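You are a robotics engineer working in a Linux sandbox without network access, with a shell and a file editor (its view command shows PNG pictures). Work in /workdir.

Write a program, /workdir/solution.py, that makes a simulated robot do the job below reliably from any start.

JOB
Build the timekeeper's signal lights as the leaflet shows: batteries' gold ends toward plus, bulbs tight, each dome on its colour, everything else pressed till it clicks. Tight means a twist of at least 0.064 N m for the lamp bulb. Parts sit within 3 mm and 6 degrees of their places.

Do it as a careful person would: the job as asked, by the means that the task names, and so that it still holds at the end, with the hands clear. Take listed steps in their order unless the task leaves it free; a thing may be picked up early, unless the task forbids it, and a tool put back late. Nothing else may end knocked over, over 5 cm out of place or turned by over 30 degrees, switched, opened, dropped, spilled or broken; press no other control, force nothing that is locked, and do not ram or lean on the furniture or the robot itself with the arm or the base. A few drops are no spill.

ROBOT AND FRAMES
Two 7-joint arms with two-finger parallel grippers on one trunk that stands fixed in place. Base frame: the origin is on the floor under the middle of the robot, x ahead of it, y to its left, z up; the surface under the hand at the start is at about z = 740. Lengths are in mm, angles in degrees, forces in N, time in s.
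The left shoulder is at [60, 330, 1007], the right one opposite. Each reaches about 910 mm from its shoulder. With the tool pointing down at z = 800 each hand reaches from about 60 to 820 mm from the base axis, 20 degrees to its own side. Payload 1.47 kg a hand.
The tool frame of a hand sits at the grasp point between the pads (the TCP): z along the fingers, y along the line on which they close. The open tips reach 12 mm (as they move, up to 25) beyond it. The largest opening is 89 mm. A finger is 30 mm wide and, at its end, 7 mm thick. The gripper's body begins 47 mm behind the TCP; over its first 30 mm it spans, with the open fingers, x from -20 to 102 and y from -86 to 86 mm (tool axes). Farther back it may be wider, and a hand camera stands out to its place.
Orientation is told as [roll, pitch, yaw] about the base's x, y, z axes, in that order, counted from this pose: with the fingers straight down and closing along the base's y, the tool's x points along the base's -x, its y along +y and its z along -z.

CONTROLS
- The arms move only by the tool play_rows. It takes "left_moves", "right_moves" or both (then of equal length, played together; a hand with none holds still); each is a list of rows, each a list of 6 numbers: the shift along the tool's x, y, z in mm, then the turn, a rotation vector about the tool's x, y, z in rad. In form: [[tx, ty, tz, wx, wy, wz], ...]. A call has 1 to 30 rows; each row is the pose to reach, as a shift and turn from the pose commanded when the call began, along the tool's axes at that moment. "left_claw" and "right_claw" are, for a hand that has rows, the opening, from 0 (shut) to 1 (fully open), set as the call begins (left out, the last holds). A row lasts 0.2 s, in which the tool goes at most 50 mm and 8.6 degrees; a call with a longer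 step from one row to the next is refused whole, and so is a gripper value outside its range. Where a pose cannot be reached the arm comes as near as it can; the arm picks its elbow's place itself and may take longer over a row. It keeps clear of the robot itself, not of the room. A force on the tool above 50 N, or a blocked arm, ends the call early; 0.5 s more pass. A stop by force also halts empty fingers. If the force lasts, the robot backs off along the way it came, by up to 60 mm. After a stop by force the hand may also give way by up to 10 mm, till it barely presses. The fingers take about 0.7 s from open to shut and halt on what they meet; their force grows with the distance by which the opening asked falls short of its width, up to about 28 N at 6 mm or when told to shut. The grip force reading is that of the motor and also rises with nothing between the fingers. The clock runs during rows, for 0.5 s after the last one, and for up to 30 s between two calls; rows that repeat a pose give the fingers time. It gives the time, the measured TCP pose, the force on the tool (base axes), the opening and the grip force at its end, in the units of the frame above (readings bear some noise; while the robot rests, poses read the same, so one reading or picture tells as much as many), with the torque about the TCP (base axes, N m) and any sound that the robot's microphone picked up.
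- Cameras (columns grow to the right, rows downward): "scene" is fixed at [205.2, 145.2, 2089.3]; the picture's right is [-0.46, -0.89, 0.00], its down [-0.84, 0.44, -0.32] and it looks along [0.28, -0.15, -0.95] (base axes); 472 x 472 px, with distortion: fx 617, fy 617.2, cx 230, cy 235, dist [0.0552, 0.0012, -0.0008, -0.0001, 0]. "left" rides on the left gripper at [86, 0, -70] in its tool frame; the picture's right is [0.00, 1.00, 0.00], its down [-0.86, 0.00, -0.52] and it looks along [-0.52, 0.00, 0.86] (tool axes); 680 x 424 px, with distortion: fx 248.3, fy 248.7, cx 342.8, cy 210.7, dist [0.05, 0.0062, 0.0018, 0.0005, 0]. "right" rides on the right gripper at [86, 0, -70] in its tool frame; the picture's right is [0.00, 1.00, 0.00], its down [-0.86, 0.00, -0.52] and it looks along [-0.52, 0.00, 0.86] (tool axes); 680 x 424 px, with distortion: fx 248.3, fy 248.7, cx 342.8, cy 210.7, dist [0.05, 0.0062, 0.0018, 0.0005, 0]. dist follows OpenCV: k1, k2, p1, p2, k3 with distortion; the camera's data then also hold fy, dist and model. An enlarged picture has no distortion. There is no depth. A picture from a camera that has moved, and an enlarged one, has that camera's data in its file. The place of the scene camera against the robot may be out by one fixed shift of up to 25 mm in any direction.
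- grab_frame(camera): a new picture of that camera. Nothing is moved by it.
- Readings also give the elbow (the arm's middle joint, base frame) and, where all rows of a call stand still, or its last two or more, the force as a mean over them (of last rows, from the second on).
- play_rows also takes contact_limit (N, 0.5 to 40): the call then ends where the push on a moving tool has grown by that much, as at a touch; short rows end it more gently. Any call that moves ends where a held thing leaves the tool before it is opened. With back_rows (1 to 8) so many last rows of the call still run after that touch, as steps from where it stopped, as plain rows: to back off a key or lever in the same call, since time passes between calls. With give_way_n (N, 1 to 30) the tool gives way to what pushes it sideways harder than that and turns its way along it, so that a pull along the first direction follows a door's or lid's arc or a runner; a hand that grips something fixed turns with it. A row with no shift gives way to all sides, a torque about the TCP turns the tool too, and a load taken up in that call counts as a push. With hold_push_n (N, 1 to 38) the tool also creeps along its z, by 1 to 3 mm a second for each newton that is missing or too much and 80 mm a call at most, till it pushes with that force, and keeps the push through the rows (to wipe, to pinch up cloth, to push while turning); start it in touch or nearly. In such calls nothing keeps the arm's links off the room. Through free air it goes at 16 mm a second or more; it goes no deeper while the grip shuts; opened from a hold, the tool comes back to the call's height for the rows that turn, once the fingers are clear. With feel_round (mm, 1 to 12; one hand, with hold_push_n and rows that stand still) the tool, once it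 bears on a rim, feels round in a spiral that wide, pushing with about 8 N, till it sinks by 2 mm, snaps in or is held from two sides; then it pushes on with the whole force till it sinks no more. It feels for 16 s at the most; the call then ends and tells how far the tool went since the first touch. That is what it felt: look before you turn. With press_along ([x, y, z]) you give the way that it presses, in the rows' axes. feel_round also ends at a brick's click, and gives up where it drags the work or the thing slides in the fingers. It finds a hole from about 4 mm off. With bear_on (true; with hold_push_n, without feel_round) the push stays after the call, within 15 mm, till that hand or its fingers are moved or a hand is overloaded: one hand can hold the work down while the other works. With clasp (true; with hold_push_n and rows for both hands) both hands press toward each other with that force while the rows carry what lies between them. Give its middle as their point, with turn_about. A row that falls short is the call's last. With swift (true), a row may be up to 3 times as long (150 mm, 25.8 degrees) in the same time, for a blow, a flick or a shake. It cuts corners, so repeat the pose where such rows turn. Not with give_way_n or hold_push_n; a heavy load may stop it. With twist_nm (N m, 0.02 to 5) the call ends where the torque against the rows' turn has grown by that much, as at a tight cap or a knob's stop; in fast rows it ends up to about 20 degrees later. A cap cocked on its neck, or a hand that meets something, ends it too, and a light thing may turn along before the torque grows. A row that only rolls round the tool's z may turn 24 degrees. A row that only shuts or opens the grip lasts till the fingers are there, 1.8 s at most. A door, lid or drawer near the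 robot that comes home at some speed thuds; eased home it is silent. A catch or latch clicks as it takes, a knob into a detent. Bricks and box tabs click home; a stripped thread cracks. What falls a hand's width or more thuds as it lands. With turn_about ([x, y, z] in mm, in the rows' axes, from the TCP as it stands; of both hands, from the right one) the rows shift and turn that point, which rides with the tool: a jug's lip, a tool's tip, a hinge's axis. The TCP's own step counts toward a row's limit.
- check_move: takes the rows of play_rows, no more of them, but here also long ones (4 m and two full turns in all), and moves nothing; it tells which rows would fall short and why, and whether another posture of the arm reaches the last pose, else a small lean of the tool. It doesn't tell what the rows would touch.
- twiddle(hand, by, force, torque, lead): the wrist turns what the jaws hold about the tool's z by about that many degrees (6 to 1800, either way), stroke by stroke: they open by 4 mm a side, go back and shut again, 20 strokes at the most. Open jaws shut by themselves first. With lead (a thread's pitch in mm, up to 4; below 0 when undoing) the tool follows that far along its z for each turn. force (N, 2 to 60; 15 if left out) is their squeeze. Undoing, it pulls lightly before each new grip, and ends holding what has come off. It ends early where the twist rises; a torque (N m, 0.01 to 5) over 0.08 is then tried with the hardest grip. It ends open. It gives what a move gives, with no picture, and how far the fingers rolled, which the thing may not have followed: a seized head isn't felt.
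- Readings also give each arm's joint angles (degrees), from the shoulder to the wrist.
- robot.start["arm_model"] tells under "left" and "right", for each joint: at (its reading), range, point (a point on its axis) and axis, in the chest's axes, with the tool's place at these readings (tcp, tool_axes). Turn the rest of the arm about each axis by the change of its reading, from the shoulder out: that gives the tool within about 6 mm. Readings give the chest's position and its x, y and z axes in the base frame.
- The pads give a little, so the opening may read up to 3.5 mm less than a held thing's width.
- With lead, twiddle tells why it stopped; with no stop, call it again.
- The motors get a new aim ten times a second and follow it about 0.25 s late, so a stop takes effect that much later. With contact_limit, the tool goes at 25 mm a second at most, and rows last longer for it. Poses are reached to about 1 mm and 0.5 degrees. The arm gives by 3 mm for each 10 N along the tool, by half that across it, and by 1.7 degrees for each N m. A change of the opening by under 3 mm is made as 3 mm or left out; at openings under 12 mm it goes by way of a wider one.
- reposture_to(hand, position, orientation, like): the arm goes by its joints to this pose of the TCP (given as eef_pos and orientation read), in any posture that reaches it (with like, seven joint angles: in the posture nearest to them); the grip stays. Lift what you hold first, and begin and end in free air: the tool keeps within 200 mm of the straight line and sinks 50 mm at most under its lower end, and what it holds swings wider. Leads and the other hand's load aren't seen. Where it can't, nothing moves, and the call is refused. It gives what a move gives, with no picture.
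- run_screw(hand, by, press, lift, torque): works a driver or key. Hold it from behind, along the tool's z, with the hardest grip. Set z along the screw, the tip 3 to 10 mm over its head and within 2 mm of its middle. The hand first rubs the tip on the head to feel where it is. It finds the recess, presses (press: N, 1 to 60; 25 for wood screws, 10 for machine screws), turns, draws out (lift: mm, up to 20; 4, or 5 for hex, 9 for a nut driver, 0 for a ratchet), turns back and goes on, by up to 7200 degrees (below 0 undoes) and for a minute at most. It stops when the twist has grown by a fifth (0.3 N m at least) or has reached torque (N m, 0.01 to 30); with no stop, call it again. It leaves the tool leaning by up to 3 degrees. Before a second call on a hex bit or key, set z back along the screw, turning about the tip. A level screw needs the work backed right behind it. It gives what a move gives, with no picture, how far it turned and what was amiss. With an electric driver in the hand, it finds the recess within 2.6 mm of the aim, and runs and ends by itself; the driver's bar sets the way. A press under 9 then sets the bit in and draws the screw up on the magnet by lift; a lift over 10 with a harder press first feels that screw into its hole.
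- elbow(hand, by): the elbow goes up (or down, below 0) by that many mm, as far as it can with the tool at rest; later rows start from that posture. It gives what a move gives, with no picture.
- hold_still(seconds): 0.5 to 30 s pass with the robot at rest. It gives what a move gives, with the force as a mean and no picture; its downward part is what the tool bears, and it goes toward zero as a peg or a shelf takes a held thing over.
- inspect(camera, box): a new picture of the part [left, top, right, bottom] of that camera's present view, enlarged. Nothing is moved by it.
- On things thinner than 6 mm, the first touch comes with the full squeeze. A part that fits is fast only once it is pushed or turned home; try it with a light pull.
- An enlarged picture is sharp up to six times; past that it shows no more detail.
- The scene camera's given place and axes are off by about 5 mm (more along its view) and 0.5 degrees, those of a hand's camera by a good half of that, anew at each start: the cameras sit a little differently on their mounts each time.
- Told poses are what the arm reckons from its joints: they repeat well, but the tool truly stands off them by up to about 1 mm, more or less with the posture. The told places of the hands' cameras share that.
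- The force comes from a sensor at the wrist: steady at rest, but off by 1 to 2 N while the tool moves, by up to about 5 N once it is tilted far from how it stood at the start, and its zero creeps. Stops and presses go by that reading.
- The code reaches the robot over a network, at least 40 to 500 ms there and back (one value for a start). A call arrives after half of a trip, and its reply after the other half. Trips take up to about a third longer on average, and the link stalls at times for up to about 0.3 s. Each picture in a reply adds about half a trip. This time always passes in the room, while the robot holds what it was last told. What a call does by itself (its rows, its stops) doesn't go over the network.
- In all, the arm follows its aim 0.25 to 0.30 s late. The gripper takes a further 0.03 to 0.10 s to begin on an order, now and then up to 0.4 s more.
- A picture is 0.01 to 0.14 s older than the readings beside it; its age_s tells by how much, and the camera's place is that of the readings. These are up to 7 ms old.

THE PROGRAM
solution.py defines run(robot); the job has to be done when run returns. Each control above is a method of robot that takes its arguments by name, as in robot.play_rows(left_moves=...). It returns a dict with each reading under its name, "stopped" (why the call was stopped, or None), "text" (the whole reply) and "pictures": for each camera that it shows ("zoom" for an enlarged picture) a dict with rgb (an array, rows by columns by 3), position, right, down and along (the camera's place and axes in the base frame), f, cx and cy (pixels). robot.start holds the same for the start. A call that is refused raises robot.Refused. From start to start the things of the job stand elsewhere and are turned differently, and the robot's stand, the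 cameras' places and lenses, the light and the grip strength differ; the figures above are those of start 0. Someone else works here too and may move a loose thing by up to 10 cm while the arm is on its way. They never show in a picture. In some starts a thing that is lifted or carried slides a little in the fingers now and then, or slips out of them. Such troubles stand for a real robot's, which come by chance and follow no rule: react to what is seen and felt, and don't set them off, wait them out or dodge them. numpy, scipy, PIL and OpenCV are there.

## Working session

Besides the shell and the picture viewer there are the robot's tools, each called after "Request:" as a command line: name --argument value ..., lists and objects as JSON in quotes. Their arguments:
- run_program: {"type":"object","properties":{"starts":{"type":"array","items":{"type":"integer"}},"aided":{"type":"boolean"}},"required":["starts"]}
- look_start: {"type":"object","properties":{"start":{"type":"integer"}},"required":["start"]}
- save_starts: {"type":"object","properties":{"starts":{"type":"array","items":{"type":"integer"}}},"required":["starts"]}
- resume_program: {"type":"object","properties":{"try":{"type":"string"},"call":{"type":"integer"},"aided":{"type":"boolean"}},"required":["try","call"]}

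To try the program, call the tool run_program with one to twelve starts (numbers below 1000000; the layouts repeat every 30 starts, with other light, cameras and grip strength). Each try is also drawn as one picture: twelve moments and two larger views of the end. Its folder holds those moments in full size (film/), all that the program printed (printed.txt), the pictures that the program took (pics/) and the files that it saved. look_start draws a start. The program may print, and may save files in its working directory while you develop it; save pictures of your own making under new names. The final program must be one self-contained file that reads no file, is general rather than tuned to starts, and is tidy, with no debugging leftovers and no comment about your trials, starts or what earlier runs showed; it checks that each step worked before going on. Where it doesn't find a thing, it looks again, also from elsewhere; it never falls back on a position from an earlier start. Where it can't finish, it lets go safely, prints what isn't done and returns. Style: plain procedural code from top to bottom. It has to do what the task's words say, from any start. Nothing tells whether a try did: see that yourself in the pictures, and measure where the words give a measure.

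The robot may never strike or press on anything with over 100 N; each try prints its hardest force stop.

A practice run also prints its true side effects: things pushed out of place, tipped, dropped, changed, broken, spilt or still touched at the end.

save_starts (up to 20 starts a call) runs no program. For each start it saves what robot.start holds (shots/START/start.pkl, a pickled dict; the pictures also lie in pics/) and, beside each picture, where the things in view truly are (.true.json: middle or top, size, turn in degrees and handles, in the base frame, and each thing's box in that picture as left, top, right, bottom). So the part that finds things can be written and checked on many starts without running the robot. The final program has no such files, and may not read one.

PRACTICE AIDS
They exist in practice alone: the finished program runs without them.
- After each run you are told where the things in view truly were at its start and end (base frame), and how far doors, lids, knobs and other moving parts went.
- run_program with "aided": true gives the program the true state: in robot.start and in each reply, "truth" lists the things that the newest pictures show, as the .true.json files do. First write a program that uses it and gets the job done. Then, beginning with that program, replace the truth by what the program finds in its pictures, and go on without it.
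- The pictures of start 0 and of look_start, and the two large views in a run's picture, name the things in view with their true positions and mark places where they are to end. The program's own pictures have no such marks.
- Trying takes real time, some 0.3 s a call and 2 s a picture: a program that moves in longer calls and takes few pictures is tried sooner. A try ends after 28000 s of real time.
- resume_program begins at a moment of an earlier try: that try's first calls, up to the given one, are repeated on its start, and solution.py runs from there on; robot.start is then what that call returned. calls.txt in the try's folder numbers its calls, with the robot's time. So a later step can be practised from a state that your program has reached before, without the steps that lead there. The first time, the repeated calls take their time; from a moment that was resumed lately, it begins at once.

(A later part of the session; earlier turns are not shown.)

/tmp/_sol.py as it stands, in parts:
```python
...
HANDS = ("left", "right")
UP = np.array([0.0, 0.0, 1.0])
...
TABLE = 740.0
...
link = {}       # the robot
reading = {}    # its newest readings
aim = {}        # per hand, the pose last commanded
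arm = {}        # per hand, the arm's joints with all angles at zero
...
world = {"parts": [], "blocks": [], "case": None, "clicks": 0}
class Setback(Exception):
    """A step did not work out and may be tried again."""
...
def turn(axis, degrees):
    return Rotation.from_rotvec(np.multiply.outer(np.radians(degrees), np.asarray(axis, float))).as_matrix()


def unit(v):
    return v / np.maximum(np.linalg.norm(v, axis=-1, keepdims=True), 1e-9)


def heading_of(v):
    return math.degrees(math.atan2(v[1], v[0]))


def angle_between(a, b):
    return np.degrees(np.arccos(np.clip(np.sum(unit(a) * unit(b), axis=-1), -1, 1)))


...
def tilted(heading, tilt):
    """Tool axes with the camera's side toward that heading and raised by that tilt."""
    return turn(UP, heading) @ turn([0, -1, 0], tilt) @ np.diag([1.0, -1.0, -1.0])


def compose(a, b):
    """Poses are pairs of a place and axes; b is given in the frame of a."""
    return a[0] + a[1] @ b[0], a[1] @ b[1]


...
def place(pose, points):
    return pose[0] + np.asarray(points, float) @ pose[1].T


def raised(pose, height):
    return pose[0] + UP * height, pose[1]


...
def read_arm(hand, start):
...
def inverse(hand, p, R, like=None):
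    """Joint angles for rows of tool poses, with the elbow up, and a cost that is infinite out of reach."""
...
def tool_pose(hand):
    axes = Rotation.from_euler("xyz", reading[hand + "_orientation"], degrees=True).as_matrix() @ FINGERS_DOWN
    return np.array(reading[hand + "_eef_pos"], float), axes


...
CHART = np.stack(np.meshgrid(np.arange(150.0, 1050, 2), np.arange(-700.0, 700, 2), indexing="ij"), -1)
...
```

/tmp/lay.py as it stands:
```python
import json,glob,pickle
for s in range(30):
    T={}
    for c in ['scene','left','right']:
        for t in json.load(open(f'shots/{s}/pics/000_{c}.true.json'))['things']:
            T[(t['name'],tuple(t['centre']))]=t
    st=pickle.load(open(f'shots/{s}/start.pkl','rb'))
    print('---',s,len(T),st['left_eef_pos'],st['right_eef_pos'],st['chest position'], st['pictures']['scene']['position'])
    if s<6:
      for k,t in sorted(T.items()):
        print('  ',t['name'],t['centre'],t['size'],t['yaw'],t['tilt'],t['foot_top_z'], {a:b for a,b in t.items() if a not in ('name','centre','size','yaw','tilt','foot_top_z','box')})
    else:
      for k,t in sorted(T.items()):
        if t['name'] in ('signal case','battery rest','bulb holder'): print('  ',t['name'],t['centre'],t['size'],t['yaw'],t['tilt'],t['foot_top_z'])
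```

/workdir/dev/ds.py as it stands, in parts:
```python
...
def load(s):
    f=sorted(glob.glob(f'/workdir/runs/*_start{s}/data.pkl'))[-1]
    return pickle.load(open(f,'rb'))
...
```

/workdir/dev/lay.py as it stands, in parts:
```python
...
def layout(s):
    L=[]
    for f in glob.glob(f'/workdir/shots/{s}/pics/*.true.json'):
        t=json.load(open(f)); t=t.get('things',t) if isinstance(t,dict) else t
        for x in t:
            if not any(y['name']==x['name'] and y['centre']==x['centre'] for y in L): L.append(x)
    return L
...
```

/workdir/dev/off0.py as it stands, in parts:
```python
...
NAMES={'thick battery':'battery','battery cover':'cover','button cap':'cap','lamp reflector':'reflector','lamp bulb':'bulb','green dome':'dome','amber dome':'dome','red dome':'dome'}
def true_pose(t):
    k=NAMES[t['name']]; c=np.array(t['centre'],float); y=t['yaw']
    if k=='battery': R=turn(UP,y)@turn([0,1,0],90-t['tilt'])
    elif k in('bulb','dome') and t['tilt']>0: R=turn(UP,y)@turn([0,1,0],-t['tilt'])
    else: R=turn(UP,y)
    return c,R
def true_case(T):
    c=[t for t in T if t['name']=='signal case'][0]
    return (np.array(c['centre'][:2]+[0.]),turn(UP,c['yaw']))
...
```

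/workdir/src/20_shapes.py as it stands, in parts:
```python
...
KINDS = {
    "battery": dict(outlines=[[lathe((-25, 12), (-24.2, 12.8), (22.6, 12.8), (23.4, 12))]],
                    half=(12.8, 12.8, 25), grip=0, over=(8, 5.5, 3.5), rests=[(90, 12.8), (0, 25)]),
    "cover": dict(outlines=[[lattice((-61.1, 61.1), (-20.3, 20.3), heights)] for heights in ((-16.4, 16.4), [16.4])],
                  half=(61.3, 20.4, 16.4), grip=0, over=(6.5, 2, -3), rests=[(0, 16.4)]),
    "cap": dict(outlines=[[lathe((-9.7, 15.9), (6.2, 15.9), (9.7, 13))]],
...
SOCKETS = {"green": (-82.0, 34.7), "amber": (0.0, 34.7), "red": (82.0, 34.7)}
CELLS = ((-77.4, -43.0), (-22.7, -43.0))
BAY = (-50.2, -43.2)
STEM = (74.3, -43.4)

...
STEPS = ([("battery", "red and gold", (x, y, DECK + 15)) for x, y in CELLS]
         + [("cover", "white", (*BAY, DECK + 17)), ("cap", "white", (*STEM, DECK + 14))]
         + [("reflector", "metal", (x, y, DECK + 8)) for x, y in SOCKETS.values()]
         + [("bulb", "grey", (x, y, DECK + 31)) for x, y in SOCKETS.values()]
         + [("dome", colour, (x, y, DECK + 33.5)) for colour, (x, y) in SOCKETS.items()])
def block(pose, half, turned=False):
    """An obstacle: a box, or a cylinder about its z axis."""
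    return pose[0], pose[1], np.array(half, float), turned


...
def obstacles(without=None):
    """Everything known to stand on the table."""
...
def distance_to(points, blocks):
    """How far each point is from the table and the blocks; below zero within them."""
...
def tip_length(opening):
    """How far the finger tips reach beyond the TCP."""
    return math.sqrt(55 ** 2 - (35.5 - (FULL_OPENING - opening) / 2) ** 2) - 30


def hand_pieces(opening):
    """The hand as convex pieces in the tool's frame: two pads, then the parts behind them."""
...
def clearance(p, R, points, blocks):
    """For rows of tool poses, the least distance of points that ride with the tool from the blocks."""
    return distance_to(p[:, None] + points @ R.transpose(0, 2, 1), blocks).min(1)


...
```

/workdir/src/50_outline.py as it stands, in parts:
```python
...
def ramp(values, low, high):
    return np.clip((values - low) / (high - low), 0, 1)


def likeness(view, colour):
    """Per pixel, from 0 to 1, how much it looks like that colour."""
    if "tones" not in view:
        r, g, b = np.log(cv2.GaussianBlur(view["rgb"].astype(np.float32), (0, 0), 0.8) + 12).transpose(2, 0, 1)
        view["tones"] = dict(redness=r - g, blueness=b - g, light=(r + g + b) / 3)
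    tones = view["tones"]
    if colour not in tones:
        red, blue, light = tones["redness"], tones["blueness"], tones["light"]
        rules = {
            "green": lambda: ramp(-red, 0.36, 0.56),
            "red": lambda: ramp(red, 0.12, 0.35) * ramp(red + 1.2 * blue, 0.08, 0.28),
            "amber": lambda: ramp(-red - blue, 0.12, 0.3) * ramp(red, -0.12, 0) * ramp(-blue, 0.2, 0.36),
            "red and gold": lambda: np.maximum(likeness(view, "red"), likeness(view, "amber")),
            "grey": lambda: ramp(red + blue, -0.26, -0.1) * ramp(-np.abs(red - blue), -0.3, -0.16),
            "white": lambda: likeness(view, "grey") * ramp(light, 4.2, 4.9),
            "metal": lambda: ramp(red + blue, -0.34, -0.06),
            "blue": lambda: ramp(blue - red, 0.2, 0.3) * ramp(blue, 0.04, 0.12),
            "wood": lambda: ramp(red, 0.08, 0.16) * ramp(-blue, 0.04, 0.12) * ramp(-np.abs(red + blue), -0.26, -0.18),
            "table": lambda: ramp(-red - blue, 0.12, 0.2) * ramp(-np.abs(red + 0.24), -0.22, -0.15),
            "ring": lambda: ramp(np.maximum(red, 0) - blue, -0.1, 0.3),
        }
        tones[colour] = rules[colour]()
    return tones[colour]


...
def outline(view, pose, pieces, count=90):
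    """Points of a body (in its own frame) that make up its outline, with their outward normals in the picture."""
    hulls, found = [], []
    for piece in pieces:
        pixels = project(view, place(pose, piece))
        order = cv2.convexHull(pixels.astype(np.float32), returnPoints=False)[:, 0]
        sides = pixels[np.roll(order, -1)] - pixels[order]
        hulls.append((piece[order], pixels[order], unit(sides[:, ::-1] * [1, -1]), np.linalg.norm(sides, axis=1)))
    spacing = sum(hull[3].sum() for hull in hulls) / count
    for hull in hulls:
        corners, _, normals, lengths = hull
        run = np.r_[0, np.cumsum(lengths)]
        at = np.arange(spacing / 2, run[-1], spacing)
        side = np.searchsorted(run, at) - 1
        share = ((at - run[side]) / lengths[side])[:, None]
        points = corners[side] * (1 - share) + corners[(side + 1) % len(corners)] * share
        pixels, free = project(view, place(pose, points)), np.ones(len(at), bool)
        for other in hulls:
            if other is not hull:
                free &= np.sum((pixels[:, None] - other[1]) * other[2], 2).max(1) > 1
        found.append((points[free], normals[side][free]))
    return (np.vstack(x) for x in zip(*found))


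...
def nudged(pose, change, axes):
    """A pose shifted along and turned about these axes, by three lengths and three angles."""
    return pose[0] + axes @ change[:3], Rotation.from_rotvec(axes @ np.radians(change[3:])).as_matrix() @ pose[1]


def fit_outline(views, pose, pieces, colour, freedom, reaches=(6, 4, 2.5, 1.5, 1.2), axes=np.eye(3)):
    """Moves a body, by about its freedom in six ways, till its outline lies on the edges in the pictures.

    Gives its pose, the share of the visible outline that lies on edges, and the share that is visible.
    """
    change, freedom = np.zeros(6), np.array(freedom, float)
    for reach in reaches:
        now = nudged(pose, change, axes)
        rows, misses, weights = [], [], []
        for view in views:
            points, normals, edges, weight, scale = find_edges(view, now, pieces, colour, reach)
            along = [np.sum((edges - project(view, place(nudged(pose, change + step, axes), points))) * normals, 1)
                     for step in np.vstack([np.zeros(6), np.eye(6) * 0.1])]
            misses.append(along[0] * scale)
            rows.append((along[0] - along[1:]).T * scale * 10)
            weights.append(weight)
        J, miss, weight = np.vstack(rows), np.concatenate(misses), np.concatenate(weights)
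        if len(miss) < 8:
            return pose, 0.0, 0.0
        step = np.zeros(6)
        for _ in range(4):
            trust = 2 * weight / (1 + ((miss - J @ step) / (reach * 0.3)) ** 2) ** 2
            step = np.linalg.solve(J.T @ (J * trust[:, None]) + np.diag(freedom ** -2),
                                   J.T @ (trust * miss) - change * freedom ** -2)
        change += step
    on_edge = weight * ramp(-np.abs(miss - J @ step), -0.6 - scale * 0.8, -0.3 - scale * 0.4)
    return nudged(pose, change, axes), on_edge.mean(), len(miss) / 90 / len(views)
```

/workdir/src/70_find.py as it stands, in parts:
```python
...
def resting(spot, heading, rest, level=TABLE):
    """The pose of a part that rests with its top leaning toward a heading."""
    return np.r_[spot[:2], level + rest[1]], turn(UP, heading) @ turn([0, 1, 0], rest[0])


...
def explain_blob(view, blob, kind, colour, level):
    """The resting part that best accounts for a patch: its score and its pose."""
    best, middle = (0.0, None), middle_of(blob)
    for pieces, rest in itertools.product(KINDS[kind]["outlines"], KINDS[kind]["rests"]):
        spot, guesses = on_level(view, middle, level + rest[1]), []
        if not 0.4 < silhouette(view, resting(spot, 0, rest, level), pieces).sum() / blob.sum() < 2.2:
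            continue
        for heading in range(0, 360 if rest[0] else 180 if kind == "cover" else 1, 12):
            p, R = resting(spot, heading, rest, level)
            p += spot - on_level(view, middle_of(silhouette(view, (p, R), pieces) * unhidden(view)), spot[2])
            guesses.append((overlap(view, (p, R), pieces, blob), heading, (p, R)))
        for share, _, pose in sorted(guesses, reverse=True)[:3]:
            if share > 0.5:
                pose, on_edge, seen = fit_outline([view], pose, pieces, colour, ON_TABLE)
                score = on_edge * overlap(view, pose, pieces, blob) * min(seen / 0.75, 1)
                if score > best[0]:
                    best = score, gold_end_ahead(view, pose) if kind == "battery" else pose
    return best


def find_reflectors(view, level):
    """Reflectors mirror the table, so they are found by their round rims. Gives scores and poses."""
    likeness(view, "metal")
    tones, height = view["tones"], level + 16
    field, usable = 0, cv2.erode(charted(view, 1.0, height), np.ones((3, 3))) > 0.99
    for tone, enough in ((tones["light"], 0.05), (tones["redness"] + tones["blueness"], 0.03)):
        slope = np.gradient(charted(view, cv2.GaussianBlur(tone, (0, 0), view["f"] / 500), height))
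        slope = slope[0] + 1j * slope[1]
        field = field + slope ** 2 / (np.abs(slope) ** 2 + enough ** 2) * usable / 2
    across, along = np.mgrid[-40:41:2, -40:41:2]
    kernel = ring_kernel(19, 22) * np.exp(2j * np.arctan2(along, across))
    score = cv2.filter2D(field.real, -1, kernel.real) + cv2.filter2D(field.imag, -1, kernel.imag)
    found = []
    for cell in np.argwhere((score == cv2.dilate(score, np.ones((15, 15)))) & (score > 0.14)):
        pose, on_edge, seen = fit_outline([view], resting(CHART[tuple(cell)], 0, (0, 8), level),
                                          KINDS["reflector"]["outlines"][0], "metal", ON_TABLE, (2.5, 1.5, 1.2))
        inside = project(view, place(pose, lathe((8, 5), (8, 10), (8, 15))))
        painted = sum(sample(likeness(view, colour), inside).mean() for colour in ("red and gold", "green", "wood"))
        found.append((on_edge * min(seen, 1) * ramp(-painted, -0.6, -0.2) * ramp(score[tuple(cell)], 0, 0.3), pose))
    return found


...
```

```bash
cd /workdir; grep -h "^push\|^press" runs/0*/printed.txt | cut -c1-260 | head -30; sed -n 130,142p dev/base.py; grep -n "" runs/013_start0/printed.txt | cut -c1-250 | tail -22; tail -5 runs/013_start0/calls.txt | cut -c1-200; df -h /workdir | tail -1
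```

```text
push 8 left -> [540.4, 25.0, 811.8] [0.0, -0.3, 89.8] F [-3.4, 4.1, 3.4] [0.18, 0.05, -0.02] op 25.2 28.0 q [ 25.  30.   8. 103.  -6.  47. -54.] None [] t 27.8 2.9
push 16 left -> [540.5, 25.0, 809.9] [0.0, 0.0, 89.7] F [-9.4, 8.0, 14.4] [0.15, 0.1, -0.03] op 25.2 28.0 q [ 25.  30.   8. 104.  -6.  47. -54.] None ['heard: snap'] t 30.1 3.3
push 24 left -> [540.5, 24.9, 809.9] [0.0, 0.0, 89.6] F [-13.5, 10.8, 23.4] [0.22, 0.21, -0.07] op 25.2 27.8 q [ 25.  30.   9. 103.  -6.  47. -54.] None [] t 32.3 3.1
push 34 left -> [540.6, 22.9, 804.6] [0.1, 0.0, 89.4] F [-17.5, 13.4, 34.8] [-0.26, 0.54, -0.08] op 25.2 27.9 q [ 25.  31.   9. 103.  -6.  47. -54.] None [] t 34.5 3.5
push 8 left -> [539.7, -30.0, 816.8] [0.1, 0.0, 89.4] F [-5.8, 3.7, 7.2] [0.14, 0.06, 0.01] op 25.5 27.7 q [ 30.  35.   9.  94.  -6.  51. -50.] None [] t 58.4 3.3
push 16 left -> [540.0, -30.0, 809.4] [0.0, 0.0, 89.4] F [-9.9, 8.5, 16.0] [0.11, 0.13, -0.06] op 25.2 27.4 q [ 30.  36.   9.  95.  -6.  50. -50.] None ['heard: snap'] t 60.6 3.2
push 24 left -> [540.0, -30.1, 809.4] [0.0, 0.0, 89.4] F [-13.2, 10.9, 22.6] [0.21, 0.21, -0.05] op 25.2 27.6 q [ 30.  36.   9.  94.  -7.  50. -50.] None [] t 62.9 3.3
push 34 left -> [540.0, -31.7, 804.8] [0.2, 0.1, 89.3] F [-16.9, 13.1, 33.6] [-0.35, 0.49, -0.3] op 25.2 28.4 q [ 30.  36.   9.  94.  -7.  50. -50.] None [] t 65.1 3.8
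push 8 left -> [540.1, -2.9, 812.9] [0.0, -0.2, 89.6] F [-3.5, 1.8, 7.5] [0.14, 0.17, 0.01] op 41.1 27.9 q [ 27.  32.  10.  99.  -7.  49. -51.] None [] t 93.3 3.4
push 16 left -> [540.4, -3.0, 812.8] [0.0, -0.2, 89.6] F [-7.0, 4.6, 15.9] [0.21, 0.28, 0.0] op 41.1 28.1 q [ 27.  33.  10.  99.  -7.  49. -51.] None [] t 95.5 3.8
push 24 left -> [540.4, -3.1, 812.7] [0.0, -0.1, 89.5] F [-10.2, 6.8, 22.8] [0.28, 0.38, -0.02] op 41.1 27.6 q [ 26.  33.  10.  99.  -7.  49. -51.] None [] t 97.7 4.2
push 34 left -> [539.6, -3.5, 809.3] [-0.1, -0.1, 89.4] F [-17.1, 11.6, 32.3] [0.29, 0.42, -0.13] op 40.8 27.7 q [ 26.  33.  10.  99.  -7.  49. -51.] None ['heard: snap'] t 100.0 4.4
push 8 left -> [539.2, -128.5, 822.2] [-0.1, -0.1, 89.8] F [-3.8, 2.7, 7.3] [0.22, 0.05, -0.01] op 32.0 28.2 q [ 38.  47.   8.  72.  -7.  61. -43.] None [] t 125.0 4.6
push 16 left -> [539.1, -131.5, 818.9] [-0.3, 0.3, 89.7] F [-5.1, 2.2, 14.4] [0.2, 0.19, 0.03] op 32.0 27.9 q [ 38.  48.   9.  72.  -7.  60. -43.] None [] t 127.2 4.4
push 24 left -> [538.2, -134.1, 814.3] [-0.4, 0.6, 89.6] F [-10.8, 4.1, 24.1] [0.17, 0.19, 0.06] op 32.0 27.4 q [ 38.  48.   9.  72.  -7.  60. -43.] None [] t 129.4 4.4
push 34 left -> [538.2, -139.2, 807.6] [-0.8, 1.2, 89.5] F [-8.9, -1.2, 29.1] [0.18, 0.22, 0.07] op 31.3 26.2 q [ 38.  49.   9.  72.  -7.  58. -42.] None [] t 131.6 4.6
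push 8 left -> [618.8, 28.3, 807.9] [0.1, -0.1, 89.9] F [-3.0, 2.6, 8.1] [0.09, 0.26, -0.02] op 40.8 27.8 q [ 22.  42.   8.  83.  -7.  55. -58.] None [] t 156.0 4.3
push 16 left -> [619.0, 28.2, 807.3] [-0.2, -0.2, 89.7] F [-6.0, 3.1, 14.8] [0.17, 0.21, -0.08] op 40.5 27.7 q [ 22.  42.   8.  83.  -7.  55. -58.] None [] t 158.2 5.0
push 24 left -> [618.9, 27.9, 806.9] [0.0, 0.0, 89.5] F [-0.2, -0.6, 0.9] [0.12, 0.05, -0.01] op 40.5 27.2 q [ 22.  42.   8.  83.  -7.  55. -58.] stopped in row 5 (left hand): the force on the tool passed its limit at 50 N (the readings are from after the stop
push 34 left -> [619.4, 25.6, 806.8] [0.0, 0.1, 89.5] F [-14.7, 6.6, 33.8] [0.38, 1.29, -0.04] op 39.4 26.0 q [ 22.  43.   8.  82.  -7.  55. -58.] None ['stops so far: 1, the hardest at 50 N'] t 162.0 5.8
push 25 left -> [538.2, -127.2, 809.5] [0.0, -0.1, 89.6] F [-0.1, -0.6, 1.0] [0.09, -0.02, 0.01] op 32.0 27.6 ['the left tool went since the first touch: [-1.2, 1.4, -12.8]', 'heard: snap', 'stopped in row 2 (left hand): it sank and bears again, or is held fro
push 25 left -> [538.2, -127.2, 809.4] [0.0, 0.0, 89.6] F [-8.4, 7.8, 18.5] [0.26, 0.18, -0.01] op 32.0 27.6 [] t 126.3 2.1
push 8 left -> [618.8, 27.9, 811.2] [-0.1, 0.0, 89.6] F [-2.0, 0.6, 6.9] [0.1, 0.1, -0.01] op 40.8 27.4 [] t 149.2 2.4
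push 16 left -> [618.6, 27.9, 811.1] [-0.6, 0.1, 89.5] F [-2.7, 1.3, 14.4] [0.12, 0.07, -0.04] op 40.8 28.1 [] t 150.7 2.7
push 24 left -> [618.3, 27.6, 806.9] [-0.6, 0.3, 89.5] F [-1.2, 0.5, 19.1] [0.1, 0.17, -0.08] op 40.5 27.7 [] t 152.1 2.9
push 32 left -> [618.5, 27.8, 806.7] [-0.1, 0.4, 89.6] F [0.2, 0.8, 28.3] [0.2, 0.62, -0.1] op 40.5 27.3 [] t 153.5 3.1
push 25 right -> [617.7, -137.5, 821.8] [0.0, 0.1, -180.0] F [-1.9, -1.5, 6.3] [-0.04, 0.14, 0.04] op 0.0 22.1 ['the right tool went since the first touch: [0.2, 0.1, 0.0]'] t 198.2 30.2
push 10 right -> [618.5, -53.1, 817.9] [-0.1, 0.4, -179.9] F [-2.1, -1.3, 10.4] [0.01, 0.09, 0.01] op 33.3 0.9 [] t 232.1 3.2
push 25 right -> [619.0, -52.4, 818.1] [0.1, 0.3, -180.0] F [-1.5, -0.7, 23.6] [-0.05, 0.19, -0.01] op 30.9 2.1 [] t 234.3 6.2
push 37 right -> [619.1, -51.7, 817.9] [0.6, 0.1, 179.8] F [0.7, 0.7, 33.5] [0.05, 0.14, 0.01] op 31.6 5.7 [] t 236.0 4.5
    go(h,p-R[:,2]*60,R,claw=min(1,(w+20)/88.7))
    go(h,p,R,step=20,hold=1)
    go(h,p,R,claw=claw,hold=3)
    go(h,p+[0,0,100],R)
def push(h,f,n=8,**kw):
    t=time.time()
    r=note(G['robot'].play_rows(**{h+'_moves':[[0]*6]*n},hold_push_n=f,**kw))
    CMD[h]=pose(h); show('push %s'%f,h,r,t); return r
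def let(h,w,up=80):
    p,R=pose(h); CMD[h]=(p,R)
    go(h,p,R,claw=min(1,(w+12)/88.7),hold=2)
    go(h,p-R[:,2]*up,R)
36:go [618.1  28.2 810.7] right -> [617.7, 28.3, 811.0] [0.0, -0.1, -179.9] F [0.4, -0.2, -0.2] [0.02, 0.06, 0.0] op 40.5 27.0 [] t 295.4 4.7
37:go [618.1  28.2 850.7] right -> [618.1, 28.1, 850.6] [0.0, -0.1, -179.9] F [0.0, -0.3, -0.8] [0.02, 0.0, 0.0] op 40.5 27.3 [] t 298.0 4.4
38:go [ 616.1 -135.8  850.7] right -> [616.2, -136.3, 851.0] [0.0, -0.1, -179.9] F [-0.1, -0.2, -0.4] [0.02, 0.0, 0.0] op 40.5 27.7 [] t 299.8 2.6
39:go [ 616.1 -135.8  832.7] right -> [615.8, -136.1, 832.8] [0.0, -0.1, -179.9] F [0.0, -0.1, -0.4] [0.01, 0.02, 0.0] op 40.5 27.8 [] t 300.8 1.5
40:push 16 right -> [613.3, -135.6, 808.4] [-0.7, 1.4, 178.7] F [0.2, -0.1, 0.0] [0.0, -0.01, 0.0] op 39.4 25.9 ['the right tool went since the first touch: [-3.0, -0.2, -1.2]', 'stopped in row 2 (right hand): it sank and bears again, or is held from
41:   TRUTH lamp reflector [615.0, -136.0, 786.0] 132.0 0 case [583.0, -53.0, 769.0] -91.0
42:go [ 613.3 -135.5  813.4] right -> [613.5, -135.6, 813.4] [-0.2, 0.1, 179.8] F [0.0, 0.0, -0.1] [-0.01, 0.0, 0.0] op 52.7 0.1 [] t 314.7 1.7
43:go [ 613.3 -135.5  848.4] right -> [613.7, -135.7, 848.5] [-0.3, 0.1, 179.8] F [-0.1, 0.0, -0.3] [0.0, -0.01, 0.0] op 52.7 0.0 [] t 315.8 1.0
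44:go [ 616.1 -135.8  838.5] right -> [615.7, -136.0, 838.3] [0.2, -0.2, -179.7] F [-0.1, 0.2, -0.3] [-0.04, -0.01, -0.01] op 32.6 0.1 [] t 317.2 1.4
45:go [ 616.1 -135.8  820.5] right -> [616.3, -135.7, 820.2] [0.2, -0.1, -179.7] F [-0.2, -0.3, -0.4] [0.03, -0.02, -0.01] op 32.6 0.1 [] t 318.2 1.0
46:push 12 right -> [617.6, -135.2, 818.0] [0.0, 0.4, -179.7] F [-1.0, -0.1, 10.7] [0.0, 0.06, -0.01] op 33.7 1.3 [] t 320.1 4.6
47:push 38 right -> [618.3, -133.5, 817.8] [0.2, 0.0, -179.6] F [-1.3, 0.3, 35.0] [-0.02, 0.13, -0.02] op 31.6 6.0 [] t 322.4 8.2
48:go [ 618.3 -133.5  877.8] right -> [610.2, -137.3, 849.2] [0.6, -1.4, 179.9] F [-0.3, 0.0, -0.3] [-0.01, -0.03, 0.0] op 33.3 0.1 ['stopped in row 3 (right hand): the held thing left the tool; the commanded pose is now the'] t 323.6 2.5
49:go [ 616.1 -135.8  850.7] right -> [616.3, -135.9, 850.6] [0.2, -0.1, 179.9] F [-0.1, -0.2, -0.6] [0.02, 0.0, 0.0] op 55.1 0.0 [] t 324.9 1.2
50:go [ 616.1 -135.8  810.7] right -> [615.4, -135.9, 810.2] [0.2, -0.2, 179.9] F [-0.2, -0.4, -0.1] [0.05, -0.02, -0.01] op 55.1 0.0 [] t 325.9 1.0
51:go [ 616.1 -135.8  810.7] right -> [615.6, -135.6, 810.7] [0.2, -0.1, 179.9] F [-0.1, -0.2, -0.2] [0.02, 0.0, 0.0] op 39.4 28.1 [] t 327.5 3.3
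52:go [ 616.1 -135.8  850.7] right -> [616.1, -135.9, 851.7] [0.2, -0.1, 179.9] F [-0.2, -0.2, -0.5] [0.02, -0.02, -0.01] op 39.4 28.1 [] t 330.2 5.4
53:go [618.1  28.2 850.7] right -> [617.7, 28.3, 850.7] [-0.2, 0.0, 179.9] F [-0.1, -0.2, -0.3] [0.01, -0.01, -0.01] op 39.4 28.6 [] t 331.8 3.1
54:go [618.1  28.2 832.7] right -> [617.6, 27.8, 832.5] [-0.1, 0.0, 179.9] F [-0.1, -0.2, -0.4] [0.02, 0.0, 0.0] op 39.4 27.5 [] t 332.8 1.7
55:push 16 right -> [617.9, 29.5, 808.8] [0.0, -0.1, 179.1] F [-0.7, -0.8, 1.0] [0.02, 0.01, 0.0] op 39.4 27.7 ['the right tool went since the first touch: [-0.4, 0.7, -2.0]', 'stopped in row 2 (right hand): it sank and bears again, or is held from t
56:go [617.9  29.5 813.8] right -> [618.2, 29.6, 813.7] [0.0, -0.1, -179.9] F [-0.1, -0.2, -0.2] [0.01, -0.01, -0.01] op 52.7 0.0 [] t 352.6 2.0
57:go [617.9  29.5 868.8] right -> [618.2, 29.5, 868.7] [0.0, -0.1, -179.9] F [0.0, -0.1, -0.2] [0.01, 0.0, -0.01] op 52.7 0.1 [] t 353.9 1.1
193 331.8 s play_rows
194 332.8 s play_rows
195 351.2 s play_rows
196 352.6 s play_rows
197 353.9 s play_rows
/dev/vda        252G  2.1G   80G   3% /
```

```bash
cd /workdir; python3 - <<'EOF'
s=open('src/20_shapes.py').read()
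s=s.replace('CELLS = ((-77.4, -43.0), (-22.7, -43.0))\nBAY = (-50.2, -43.2)\nSTEM = (74.3, -43.4)','CELLS = ((-77.2, -43.3), (-22.5, -43.3))\nBAY = (-49.9, -43.3)\nSTEM = (74.3, -43.3)')
open('src/20_shapes.py','w').write(s)
s=open('src/50_outline.py').read()
s=s.replace('''    return nudged(pose, change, axes), on_edge.mean(), len(miss) / 90 / len(views)''','''    return nudged(pose, change, axes), on_edge.mean(), len(miss) / sum(len(outline(view, now, pieces)[0]) for view in views)''')
s=s.replace('''    return (np.vstack(x) for x in zip(*found))''','''    return [np.vstack(x) for x in zip(*found)]''')
s=s.replace('''"metal": lambda: ramp(red + blue, -0.34, -0.06),''','''"metal": lambda: ramp(red + blue, -0.34, -0.06) * ramp(red - blue, -0.3, -0.1),''')
s+='''

def fit_part(views, part, pose, freedom, **options):
    """Fits a part by whichever of its outlines shows best."""
    return max((fit_outline(views, pose, pieces, part["colour"], freedom, **options)
                for pieces in KINDS[part["kind"]]["outlines"]), key=lambda fit: fit[1])
'''
open('src/50_outline.py','w').write(s)
s=open('src/70_find.py').read()
s=s.replace("min(seen / 0.75, 1)","ramp(seen, 0.4, 0.9)").replace("on_edge * min(seen, 1) *","on_edge * seen *")
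open('src/70_find.py','w').write(s)
EOF
cat > src/80_plan.py <<'EOF'


# ---------------------------------------------------------------- planning grips

PITCHED = np.array([tilted(0, pitch) for pitch in range(-165, 181, 15)])
RELAY_COST = 45


def width_of(part):
    return 2 * KINDS[part["kind"]]["half"][1]


def grip_openings(part):
    """The opening on the part, and the one at which the fingers come and go."""
    return width_of(part), width_of(part) + 14


def way_off(R):
    """For tool axes: the steepest way up that does not sweep the open fingers across what lies between them."""
    return unit(UP - R[..., 1] * R[..., 2:, 1])


def room_for_hand(p, R, openings, blocks):
    """For rows of tool poses: the clearance beyond the least that the pads and the rest of the hand need."""
    spare = np.inf
    for opening in openings:
        pieces = hand_pieces(opening)
        spare = np.minimum(spare, clearance(p, R, np.vstack(pieces[:2]), blocks) - 2)
        spare = np.minimum(spare, clearance(p, R, np.vstack(pieces[2:]), blocks) - 7)
    return spare


def pose_costs(hand, p, R, spare):
    """What speaks against each tool pose: tight room, and a strained arm there or just above."""
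    costs = np.where(spare >= 0, np.maximum(6 - spare, 0) * 2, np.inf)
    for height in (0, 60):
        rows = np.isfinite(costs)
        if rows.any():
            costs[rows] += inverse(hand, p[rows] + way_off(R[rows]) * height, R[rows])[1] / 2
    return costs


def grip_options(part, pose, lean_cost, hands=HANDS):
    """Tries every grip on a part that has this pose.

    A grip is a pitch of the tool against the part and a seat of the pads on it; a roll about the part's axis is free.
    Gives for each hand the least cost of each grip, and the tool's places and axes that have it.
    """
    kind = KINDS[part["kind"]]
    rolls = np.array([0, 180]) if part["kind"] == "cover" else np.arange(0, 360, 15)
    seats = [(over, shift, 3 * rank + abs(shift) * 0.7) for rank, over in enumerate(kind["over"])
             for shift in ((0, -7, 7) if rank else (0,))]
    offsets = np.array([[shift, 0, tip_length(width_of(part)) - over] for over, shift, _ in seats])
    R = np.repeat((pose[1] @ turn(UP, rolls) @ PITCHED[:, None])[:, None], len(seats), 1)
    p = place(pose, [0, 0, kind["grip"]]) - (R @ offsets[:, None, :, None])[..., 0]
    lean, bank = angle_between(R[..., 2], -UP), np.abs(angle_between(R[..., 1], UP) - 90)
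    plain = lean * lean_cost + bank * 0.8 + np.array(seats)[:, 2:]
    rows = (lean < 66) & (bank < 33)
    spare = room_for_hand(p[rows], R[rows], grip_openings(part), obstacles(part))
    options = {}
    for hand in hands:
        costs = np.full(rows.shape, np.inf)
        costs[rows] = plain[rows] + pose_costs(hand, p[rows], R[rows], spare)
        best = (*np.indices(rows.shape[:2]), costs.argmin(2))
        options[hand] = costs[best].ravel(), p[best].reshape(-1, 3), R[best].reshape(-1, 3, 3)
    return options


def best_transfer(takes, gives):
    """The cheapest hand and grip for two sets of options: the cost, the hand, and the tool's two poses."""
    plans = []
    for hand in gives:
        (take, *start), (give, *end) = takes[hand], gives[hand]
        grip = np.argmin(take + give)
        plans.append(dict(cost=take[grip] + give[grip], hand=hand, take=(start[0][grip], start[1][grip]),
                          give=(end[0][grip], end[1][grip])))
    return min(plans, key=lambda plan: plan["cost"])


def free_spots(part):
    """Bare places for putting a part down, within easy reach of both hands or of one."""
    bare = cv2.distanceTransform(world["bare"].astype(np.uint8), cv2.DIST_L2, 5)[::5, ::5] * 2
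    spots = np.dstack([CHART[::5, ::5], np.full(bare.shape, TABLE + 15)])
    room = np.minimum(bare, np.min([distance_to(spots + UP * 500, [block((raised(b, 500)), *b[2:])])
                                    for b in obstacles(part)], 0))
    room -= max(KINDS[part["kind"]]["half"])
    strain = [np.maximum(np.abs(np.linalg.norm((spots - arm[hand]["points"][0])[..., :2], axis=2) - 500) - 110, 0)
              for hand in HANDS]
    chosen = []
    for cost in (strain[0] + strain[1], strain[0], strain[1]):
        cost = cost * 0.3 + np.maximum(75 - room, 0) + 0.02 * np.linalg.norm(spots - part["pose"][0], axis=2)
        cost[room < 12] = np.inf
        for spot in chosen:
            cost[np.linalg.norm(spots - spot, axis=2) < 100] = np.inf
        if np.isfinite(cost.min()):
            chosen.append(spots[np.unravel_index(cost.argmin(), cost.shape)])
    return chosen


def plan_relay(part, takes, gives):
    """Plans to lay a part down where and how it can best be taken to its seat."""
    best = dict(cost=np.inf)
    for spot, rest in itertools.product(free_spots(part), KINDS[part["kind"]]["rests"]):
        if part["kind"] == "battery" and not rest[0]:
            continue
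        for heading in range(0, 360 if rest[0] else 180 if part["kind"] == "cover" else 1, 45):
            pose = resting(spot, heading, rest)
            there = grip_options(part, pose, 0.3)
            plan = best_transfer(takes, there)
            plan["cost"] += RELAY_COST + min(best_transfer(there, gives)["cost"], 400)
            if plan["cost"] < best["cost"]:
                best = dict(plan, goal=pose, to_seat=False)
    return best


def plan_transfer(part, seat, may_relay=True):
    """Plans a part's way to its seat, or failing that to a better place on the table."""
    takes, gives = grip_options(part, part["pose"], 0.3), grip_options(part, seat, 0.5)
    plan = dict(best_transfer(takes, gives), goal=seat, to_seat=True)
    if may_relay and plan["cost"] > RELAY_COST + 45:
        plan = min(plan, plan_relay(part, takes, gives), key=lambda plan: plan["cost"])
    return plan


def plan_from_above(point, openings, part, most_lean):
    """A hand and a tool pose, as upright as the reach allows, with the TCP at a point on a seated part."""
    plans = []
    for hand in HANDS:
        outward = unit((point - arm[hand]["points"][0]) * [1, 1, 0])
        trials = list(itertools.product(np.linspace(0, most_lean, 5), range(0, 360, 15)))
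        R = np.array([turn(np.cross(outward, UP), lean) @ tilted(heading, 0) for lean, heading in trials])
        p = np.tile(point, (len(R), 1))
        costs = pose_costs(hand, p, R, room_for_hand(p, R, openings, obstacles(part)))
        costs += np.array(trials)[:, 0] * 40 / most_lean + 8 * (hand != link["working"])
        costs += 0.03 * angle_between(R[:, :, 0], aim[hand][1][:, 0])
        plans.append((costs.min(), hand, (point, R[costs.argmin()])))
    cost, hand, pose = min(plans, key=lambda plan: plan[:2])
    if not np.isfinite(cost):
        raise Setback("no hand can reach the %s from above" % part["kind"])
    return hand, pose


def seat_pose(kind, spot):
    """Where a part sits in the end; a battery has its gold end toward the plus signs."""
    return compose(world["case"], (np.array(spot, float), turn([0, 1, 0], 90 if kind == "battery" else 0)))
EOF
cd dev; cat > t_plan.py <<'EOF'
exec(open('/workdir/dev/off0.py').read())
from lay import layout
COLK={'thick battery':'red and gold','battery cover':'white','button cap':'white','lamp reflector':'metal','lamp bulb':'grey','green dome':'green','amber dome':'amber','red dome':'red'}
def setup(s):
    st=pickle.load(open(f'/workdir/shots/{s}/start.pkl','rb')); reading.update(st); link['working']=None
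    for h in HANDS: read_arm(h,st); aim[h]=tool_pose(h)
    T=layout(s); world['case']=true_case(T); world['parts']=[]; world['blocks']=[]
    for t in T:
        if t['name'] in NAMES:
            k=NAMES[t['name']]; p=true_pose(t)
            if k!='battery' or t['tilt']==0:
                rest=[r for r in KINDS[k]['rests'] if (r[0]>0)==(t['tilt']>0 or k=='battery')][0]; p[0][2]=TABLE+rest[1]
            world['parts'].append(dict(kind=k,colour=COLK[t['name']],pose=p,seat=None))
        if t['name']=='leaflet':
            ax=turn(UP,t['yaw']+90)@turn([0,1,0],35); foot=np.r_[t['centre'][:2],TABLE]-turn(UP,t['yaw']+90)[:,0]*96
            world['blocks'].append(block((foot+ax@[90,0,162],ax),(94,222,166)))
        if t['name'] in('bulb holder','battery rest'): world['blocks'].append(block((np.array(t['centre'],float),turn(UP,t['yaw'])),np.array(t['size'])/2+[2,2,0]))
    world['bare']=(CHART[...,0]>250)&(CHART[...,0]<950)&(np.abs(CHART[...,1])<520)
    return T
def desc(pl):
    if not np.isfinite(pl['cost']): return 'NONE'
    return '%s%d(%d/%d)'%(pl['hand'][0],pl['cost'],angle_between(pl['take'][1][:,2],-UP),angle_between(pl['give'][1][:,2],-UP))
if __name__=='__main__':
  for s in [int(a) for a in sys.argv[1:]]:
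    setup(s); t0=time.time(); o=[]
    for kind,colour,spot in STEPS:
        seat=seat_pose(kind,spot); C=[p for p in world['parts'] if (p['kind'],p['colour'])==(kind,colour) and not p['seat']]
        if not C: o.append('?'); continue
        part=min(C,key=lambda p:plan_transfer(p,seat,False)['cost']) if len(C)>1 else C[0]
        txt=kind[:3]+':'
        for k in range(3):
            pl=plan_transfer(part,seat); txt+=desc(pl)
            if not np.isfinite(pl['cost']): txt+=str(part['pose'][0][:2].round())+'ax%d'%heading_of(part['pose'][1][:,2 if kind!='cover' else 0]); break
            if pl['to_seat']: break
            part['pose']=pl['goal']; txt+='>'
        part['pose']=seat; part['seat']=spot
        if kind=='bulb':
            try: h,p=plan_from_above(seat[0]+[0,0,26],(28,42),part,4); l=angle_between(p[1][:,2],-UP); txt+='T%d'%l if l>.1 else ''
            except Setback: txt+='NOTWIST'
        o.append(txt)
    print(s,'t%d'%(time.time()-t0),' '.join(o),flush=True)
EOF
export OMP_NUM_THREADS=1 OPENBLAS_NUM_THREADS=1; (python3 t_plan.py $(seq 0 2 29) > /tmp/p0.txt 2>&1 &  python3 t_plan.py $(seq 1 2 29) > /tmp/p1.txt 2>&1; wait); sort -n /tmp/p0.txt /tmp/p1.txt
```

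```text
Still running in the background as job /tmp/bash_jobs.1000/f17bd041921c (pid 3209).
```

```bash
sort -n /tmp/p0.txt /tmp/p1.txt
```

```text
0 t42 bat:r16(0/0) bat:r16(0/0) cov:l8(0/0) cap:l6(0/0) ref:r9(0/0) ref:r9(0/0) ref:r9(0/0) bul:r51(16/59) bul:r51(15/59) bul:r53(15/59) dom:r83(0/0)>r37(59/29) dom:r54(59/29) dom:r40(59/29)
1 t31 bat:r16(0/0) bat:l22(6/0) cov:l26(14/14) cap:r6(0/0) ref:r9(0/0) ref:r9(0/0) ref:l9(0/0) bul:l49(61/14) bul:r51(16/59) bul:l58(15/59) dom:r76(46/45) dom:r43(59/29) dom:l44(29/59)
2 t38 bat:l16(0/0) bat:l29(6/0) cov:l8(0/0) cap:r7(0/0) ref:l9(0/0) ref:r24(0/0) ref:r9(0/0) bul:l51(61/14) bul:l51(15/59) bul:r122(13/13)>l49(61/14) dom:l53(29/59) dom:l0(0/0) dom:l69(33/59)
3 t30 bat:l16(0/0) bat:l37(15/15) cov:l8(0/0) cap:l6(0/0) ref:r9(0/0) ref:r9(0/0) ref:r9(0/0) bul:r51(15/59) bul:r52(15/59) bul:l56(30/45) dom:r12(14/14) dom:r74(46/45) dom:l36(59/29)
4 t52 bat:r16(0/0) bat:l18(0/0) cov:l8(0/0) cap:l6(0/0) ref:l9(0/0) ref:r9(0/0) ref:r9(0/0) bul:r52(15/59) bul:l68(30/45) bul:r134(14/0)>r51(15/59) dom:l76(33/59) dom:r82(0/0)>l36(59/29) dom:r68(33/59)
5 t50 bat:l16(0/0) bat:l16(0/0) cov:l8(0/0) cap:l6(0/0) ref:l9(0/0) ref:r9(0/0) ref:r9(0/0) bul:r51(16/59) bul:r51(15/59) bul:r124(0/0)>l50(61/14) dom:l43(29/59) dom:r50(44/45) dom:l90(15/15)>r36(59/29)
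6 t42 bat:l16(0/0) bat:l16(0/0) cov:l8(0/0) cap:l6(0/0) ref:l9(0/0) ref:l9(0/0) ref:r9(0/0) bul:r51(16/59) bul:l51(16/59) bul:l53(15/59) dom:l48(29/59) dom:l91(0/0)>r43(59/29) dom:l72(33/59)
7 t49 bat:r16(0/0) bat:l16(0/0) cov:l8(0/0) cap:l8(0/0) ref:l9(0/0) ref:l12(0/0) ref:r23(0/0) bul:r49(61/14) bul:r50(61/14) bul:r123(13/13)>r49(61/14) dom:l43(44/45) dom:l36(59/29) dom:r90(14/15)>l36(59/29)
8 t30 bat:l23(0/0) bat:l27(0/0) cov:l8(0/0) cap:l6(0/0) ref:l9(0/0) ref:r9(0/0) ref:r9(0/0) bul:r52(15/59) bul:l55(46/29) bul:r131(14/0)>l49(61/14) dom:r45(29/59) dom:l43(59/29) dom:l36(59/29)
9 t69 bat:l16(0/0) bat:l16(0/0) cov:l8(0/0) cap:l6(0/0) ref:l9(0/0) ref:r33(14/14) ref:l121(29/29)>r33(14/14) bul:l51(16/59) bul:r105(0/0)>r51(15/59) bul:NONE[822. -78.]ax111T2 dom:l43(59/29) dom:r81(0/0)>l36(59/29) dom:l115(45/45)>r36(59/29)
10 t31 bat:l16(0/0) bat:r16(0/0) cov:l8(0/0) cap:l6(0/0) ref:r33(14/14) ref:r9(0/0) ref:r9(0/0) bul:l51(15/59) bul:r52(15/59) bul:l54(16/59) dom:l45(29/59) dom:l38(59/29) dom:r44(29/59)
11 t41 bat:l30(7/14) bat:l36(14/14) cov:l8(0/0) cap:l6(0/0) ref:r33(14/14) ref:r24(0/0) ref:r33(14/14) bul:l52(15/59) bul:r51(15/59) bul:l53(15/59) dom:r90(15/15)>r36(59/29) dom:l43(59/29) dom:l44(29/59)
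12 t44 bat:l16(0/0) bat:r16(0/0) cov:l8(0/0) cap:r6(0/0) ref:r9(0/0) ref:r9(0/0) ref:r9(0/0) bul:r50(61/14) bul:l53(15/59) bul:r56(15/59) dom:l61(44/45) dom:l38(59/29) dom:l81(0/0)>l36(59/29)
13 t37 bat:r16(0/0) bat:l16(0/0) cov:r8(0/0) cap:r6(0/0) ref:r9(0/0) ref:r21(0/0) ref:r33(14/14) bul:r51(15/59) bul:l64(30/45) bul:r120(0/0)>r51(15/59) dom:l54(59/29) dom:r41(59/29) dom:l46(29/59)
14 t33 bat:l16(0/0) bat:l19(0/0) cov:l8(0/0) cap:l6(0/0) ref:r9(0/0) ref:r9(0/0) ref:r9(0/0) bul:r51(16/59) bul:r51(15/59) bul:r52(15/59) dom:l12(14/14) dom:r0(0/0) dom:r73(29/59)
15 t34 bat:r16(0/0) bat:r16(0/0) cov:l13(0/0) cap:l6(0/0) ref:r9(0/0) ref:r9(0/0) ref:r14(0/0) bul:l51(15/59) bul:l50(61/14) bul:r67(16/59) dom:l46(29/59) dom:r75(46/45) dom:r60(29/59)
16 t33 bat:l16(0/0) bat:l48(14/0) cov:l8(0/0) cap:l6(0/0) ref:l9(0/0) ref:l9(0/0) ref:r9(0/0) bul:l52(15/59) bul:r52(16/59) bul:r58(16/59) dom:r26(29/29) dom:r36(59/29) dom:l43(59/29)
17 t32 bat:l16(0/0) bat:l16(0/0) cov:l8(0/0) cap:l6(0/0) ref:r9(0/0) ref:r9(0/0) ref:r26(0/0) bul:r51(16/59) bul:r51(15/59) bul:l53(16/59) dom:r0(0/0) dom:r75(46/45) dom:r42(29/59)
18 t49 bat:l16(0/0) bat:r16(0/0) cov:l8(0/0) cap:r6(0/0) ref:r9(0/0) ref:r9(0/0) ref:r9(0/0) bul:r53(15/59) bul:r52(15/59) bul:r104(0/0)>r51(61/14) dom:l68(44/45) dom:r71(33/59) dom:l90(15/15)>r35(59/29)
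19 t52 bat:l16(0/0) bat:l16(0/0) cov:l8(0/0) cap:r6(0/0) ref:l9(0/0) ref:l9(0/0) ref:r9(0/0) bul:r51(15/59) bul:l52(15/59) bul:r56(15/59) dom:r86(0/0)>l35(59/29) dom:r81(0/0)>l36(59/29) dom:l55(29/59)
20 t56 bat:l16(0/0) bat:r24(0/0) cov:l8(0/0) cap:r6(0/0) ref:l9(0/0) ref:l9(0/0) ref:r10(0/0) bul:l51(15/59) bul:r52(15/59) bul:r53(15/59) dom:l81(0/0)>r36(59/29) dom:l95(15/15)>r41(59/29) dom:l36(59/29)
21 t51 bat:l17(0/0) bat:l54(29/29) cov:l24(14/14) cap:l6(0/0) ref:l9(0/0) ref:r49(14/14) ref:r100(29/29)>l10(0/0) bul:l51(15/59) bul:l52(16/59) bul:l114(0/0)>r50(61/14) dom:l83(0/0)>l37(59/29) dom:r45(59/29) dom:r40(59/29)
22 t38 bat:r23(0/0) bat:l34(0/14) cov:l8(0/0) cap:l6(0/0) ref:r9(0/0) ref:r9(0/0) ref:r14(0/0) bul:r51(15/59) bul:r55(30/45) bul:r105(0/0)>r51(15/59) dom:l51(29/59) dom:r39(59/29) dom:r60(29/59)
23 t31 bat:l16(0/0) bat:l16(0/0) cov:l8(0/0) cap:l6(0/0) ref:l9(0/0) ref:r9(0/0) ref:r9(0/0) bul:r49(61/14) bul:r51(15/59) bul:r53(15/59) dom:l45(29/59) dom:l49(59/29) dom:l0(0/0)
24 t34 bat:l16(0/0) bat:r16(0/0) cov:l8(0/0) cap:l6(0/0) ref:l9(0/0) ref:r9(0/0) ref:r9(0/0) bul:l51(16/59) bul:l54(16/59) bul:l55(46/29) dom:l44(29/59) dom:r37(59/29) dom:r69(33/59)
25 t55 bat:l16(0/0) bat:l16(0/0) cov:l8(0/0) cap:l6(0/0) ref:l9(0/0) ref:r9(0/0) ref:r9(0/0) bul:l51(61/14) bul:r51(16/59) bul:l54(15/59) dom:l36(59/29) dom:r85(0/0)>r36(59/29) dom:l82(0/0)>l36(59/29)
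26 t46 bat:l16(0/0) bat:l16(0/0) cov:l8(0/0) cap:l6(0/0) ref:r9(0/0) ref:r9(0/0) ref:r17(0/0) bul:r51(16/59) bul:r103(0/0)>l50(61/14) bul:r143(14/0)>r49(61/14) dom:r0(0/0) dom:r52(29/59) dom:r64(29/59)
```

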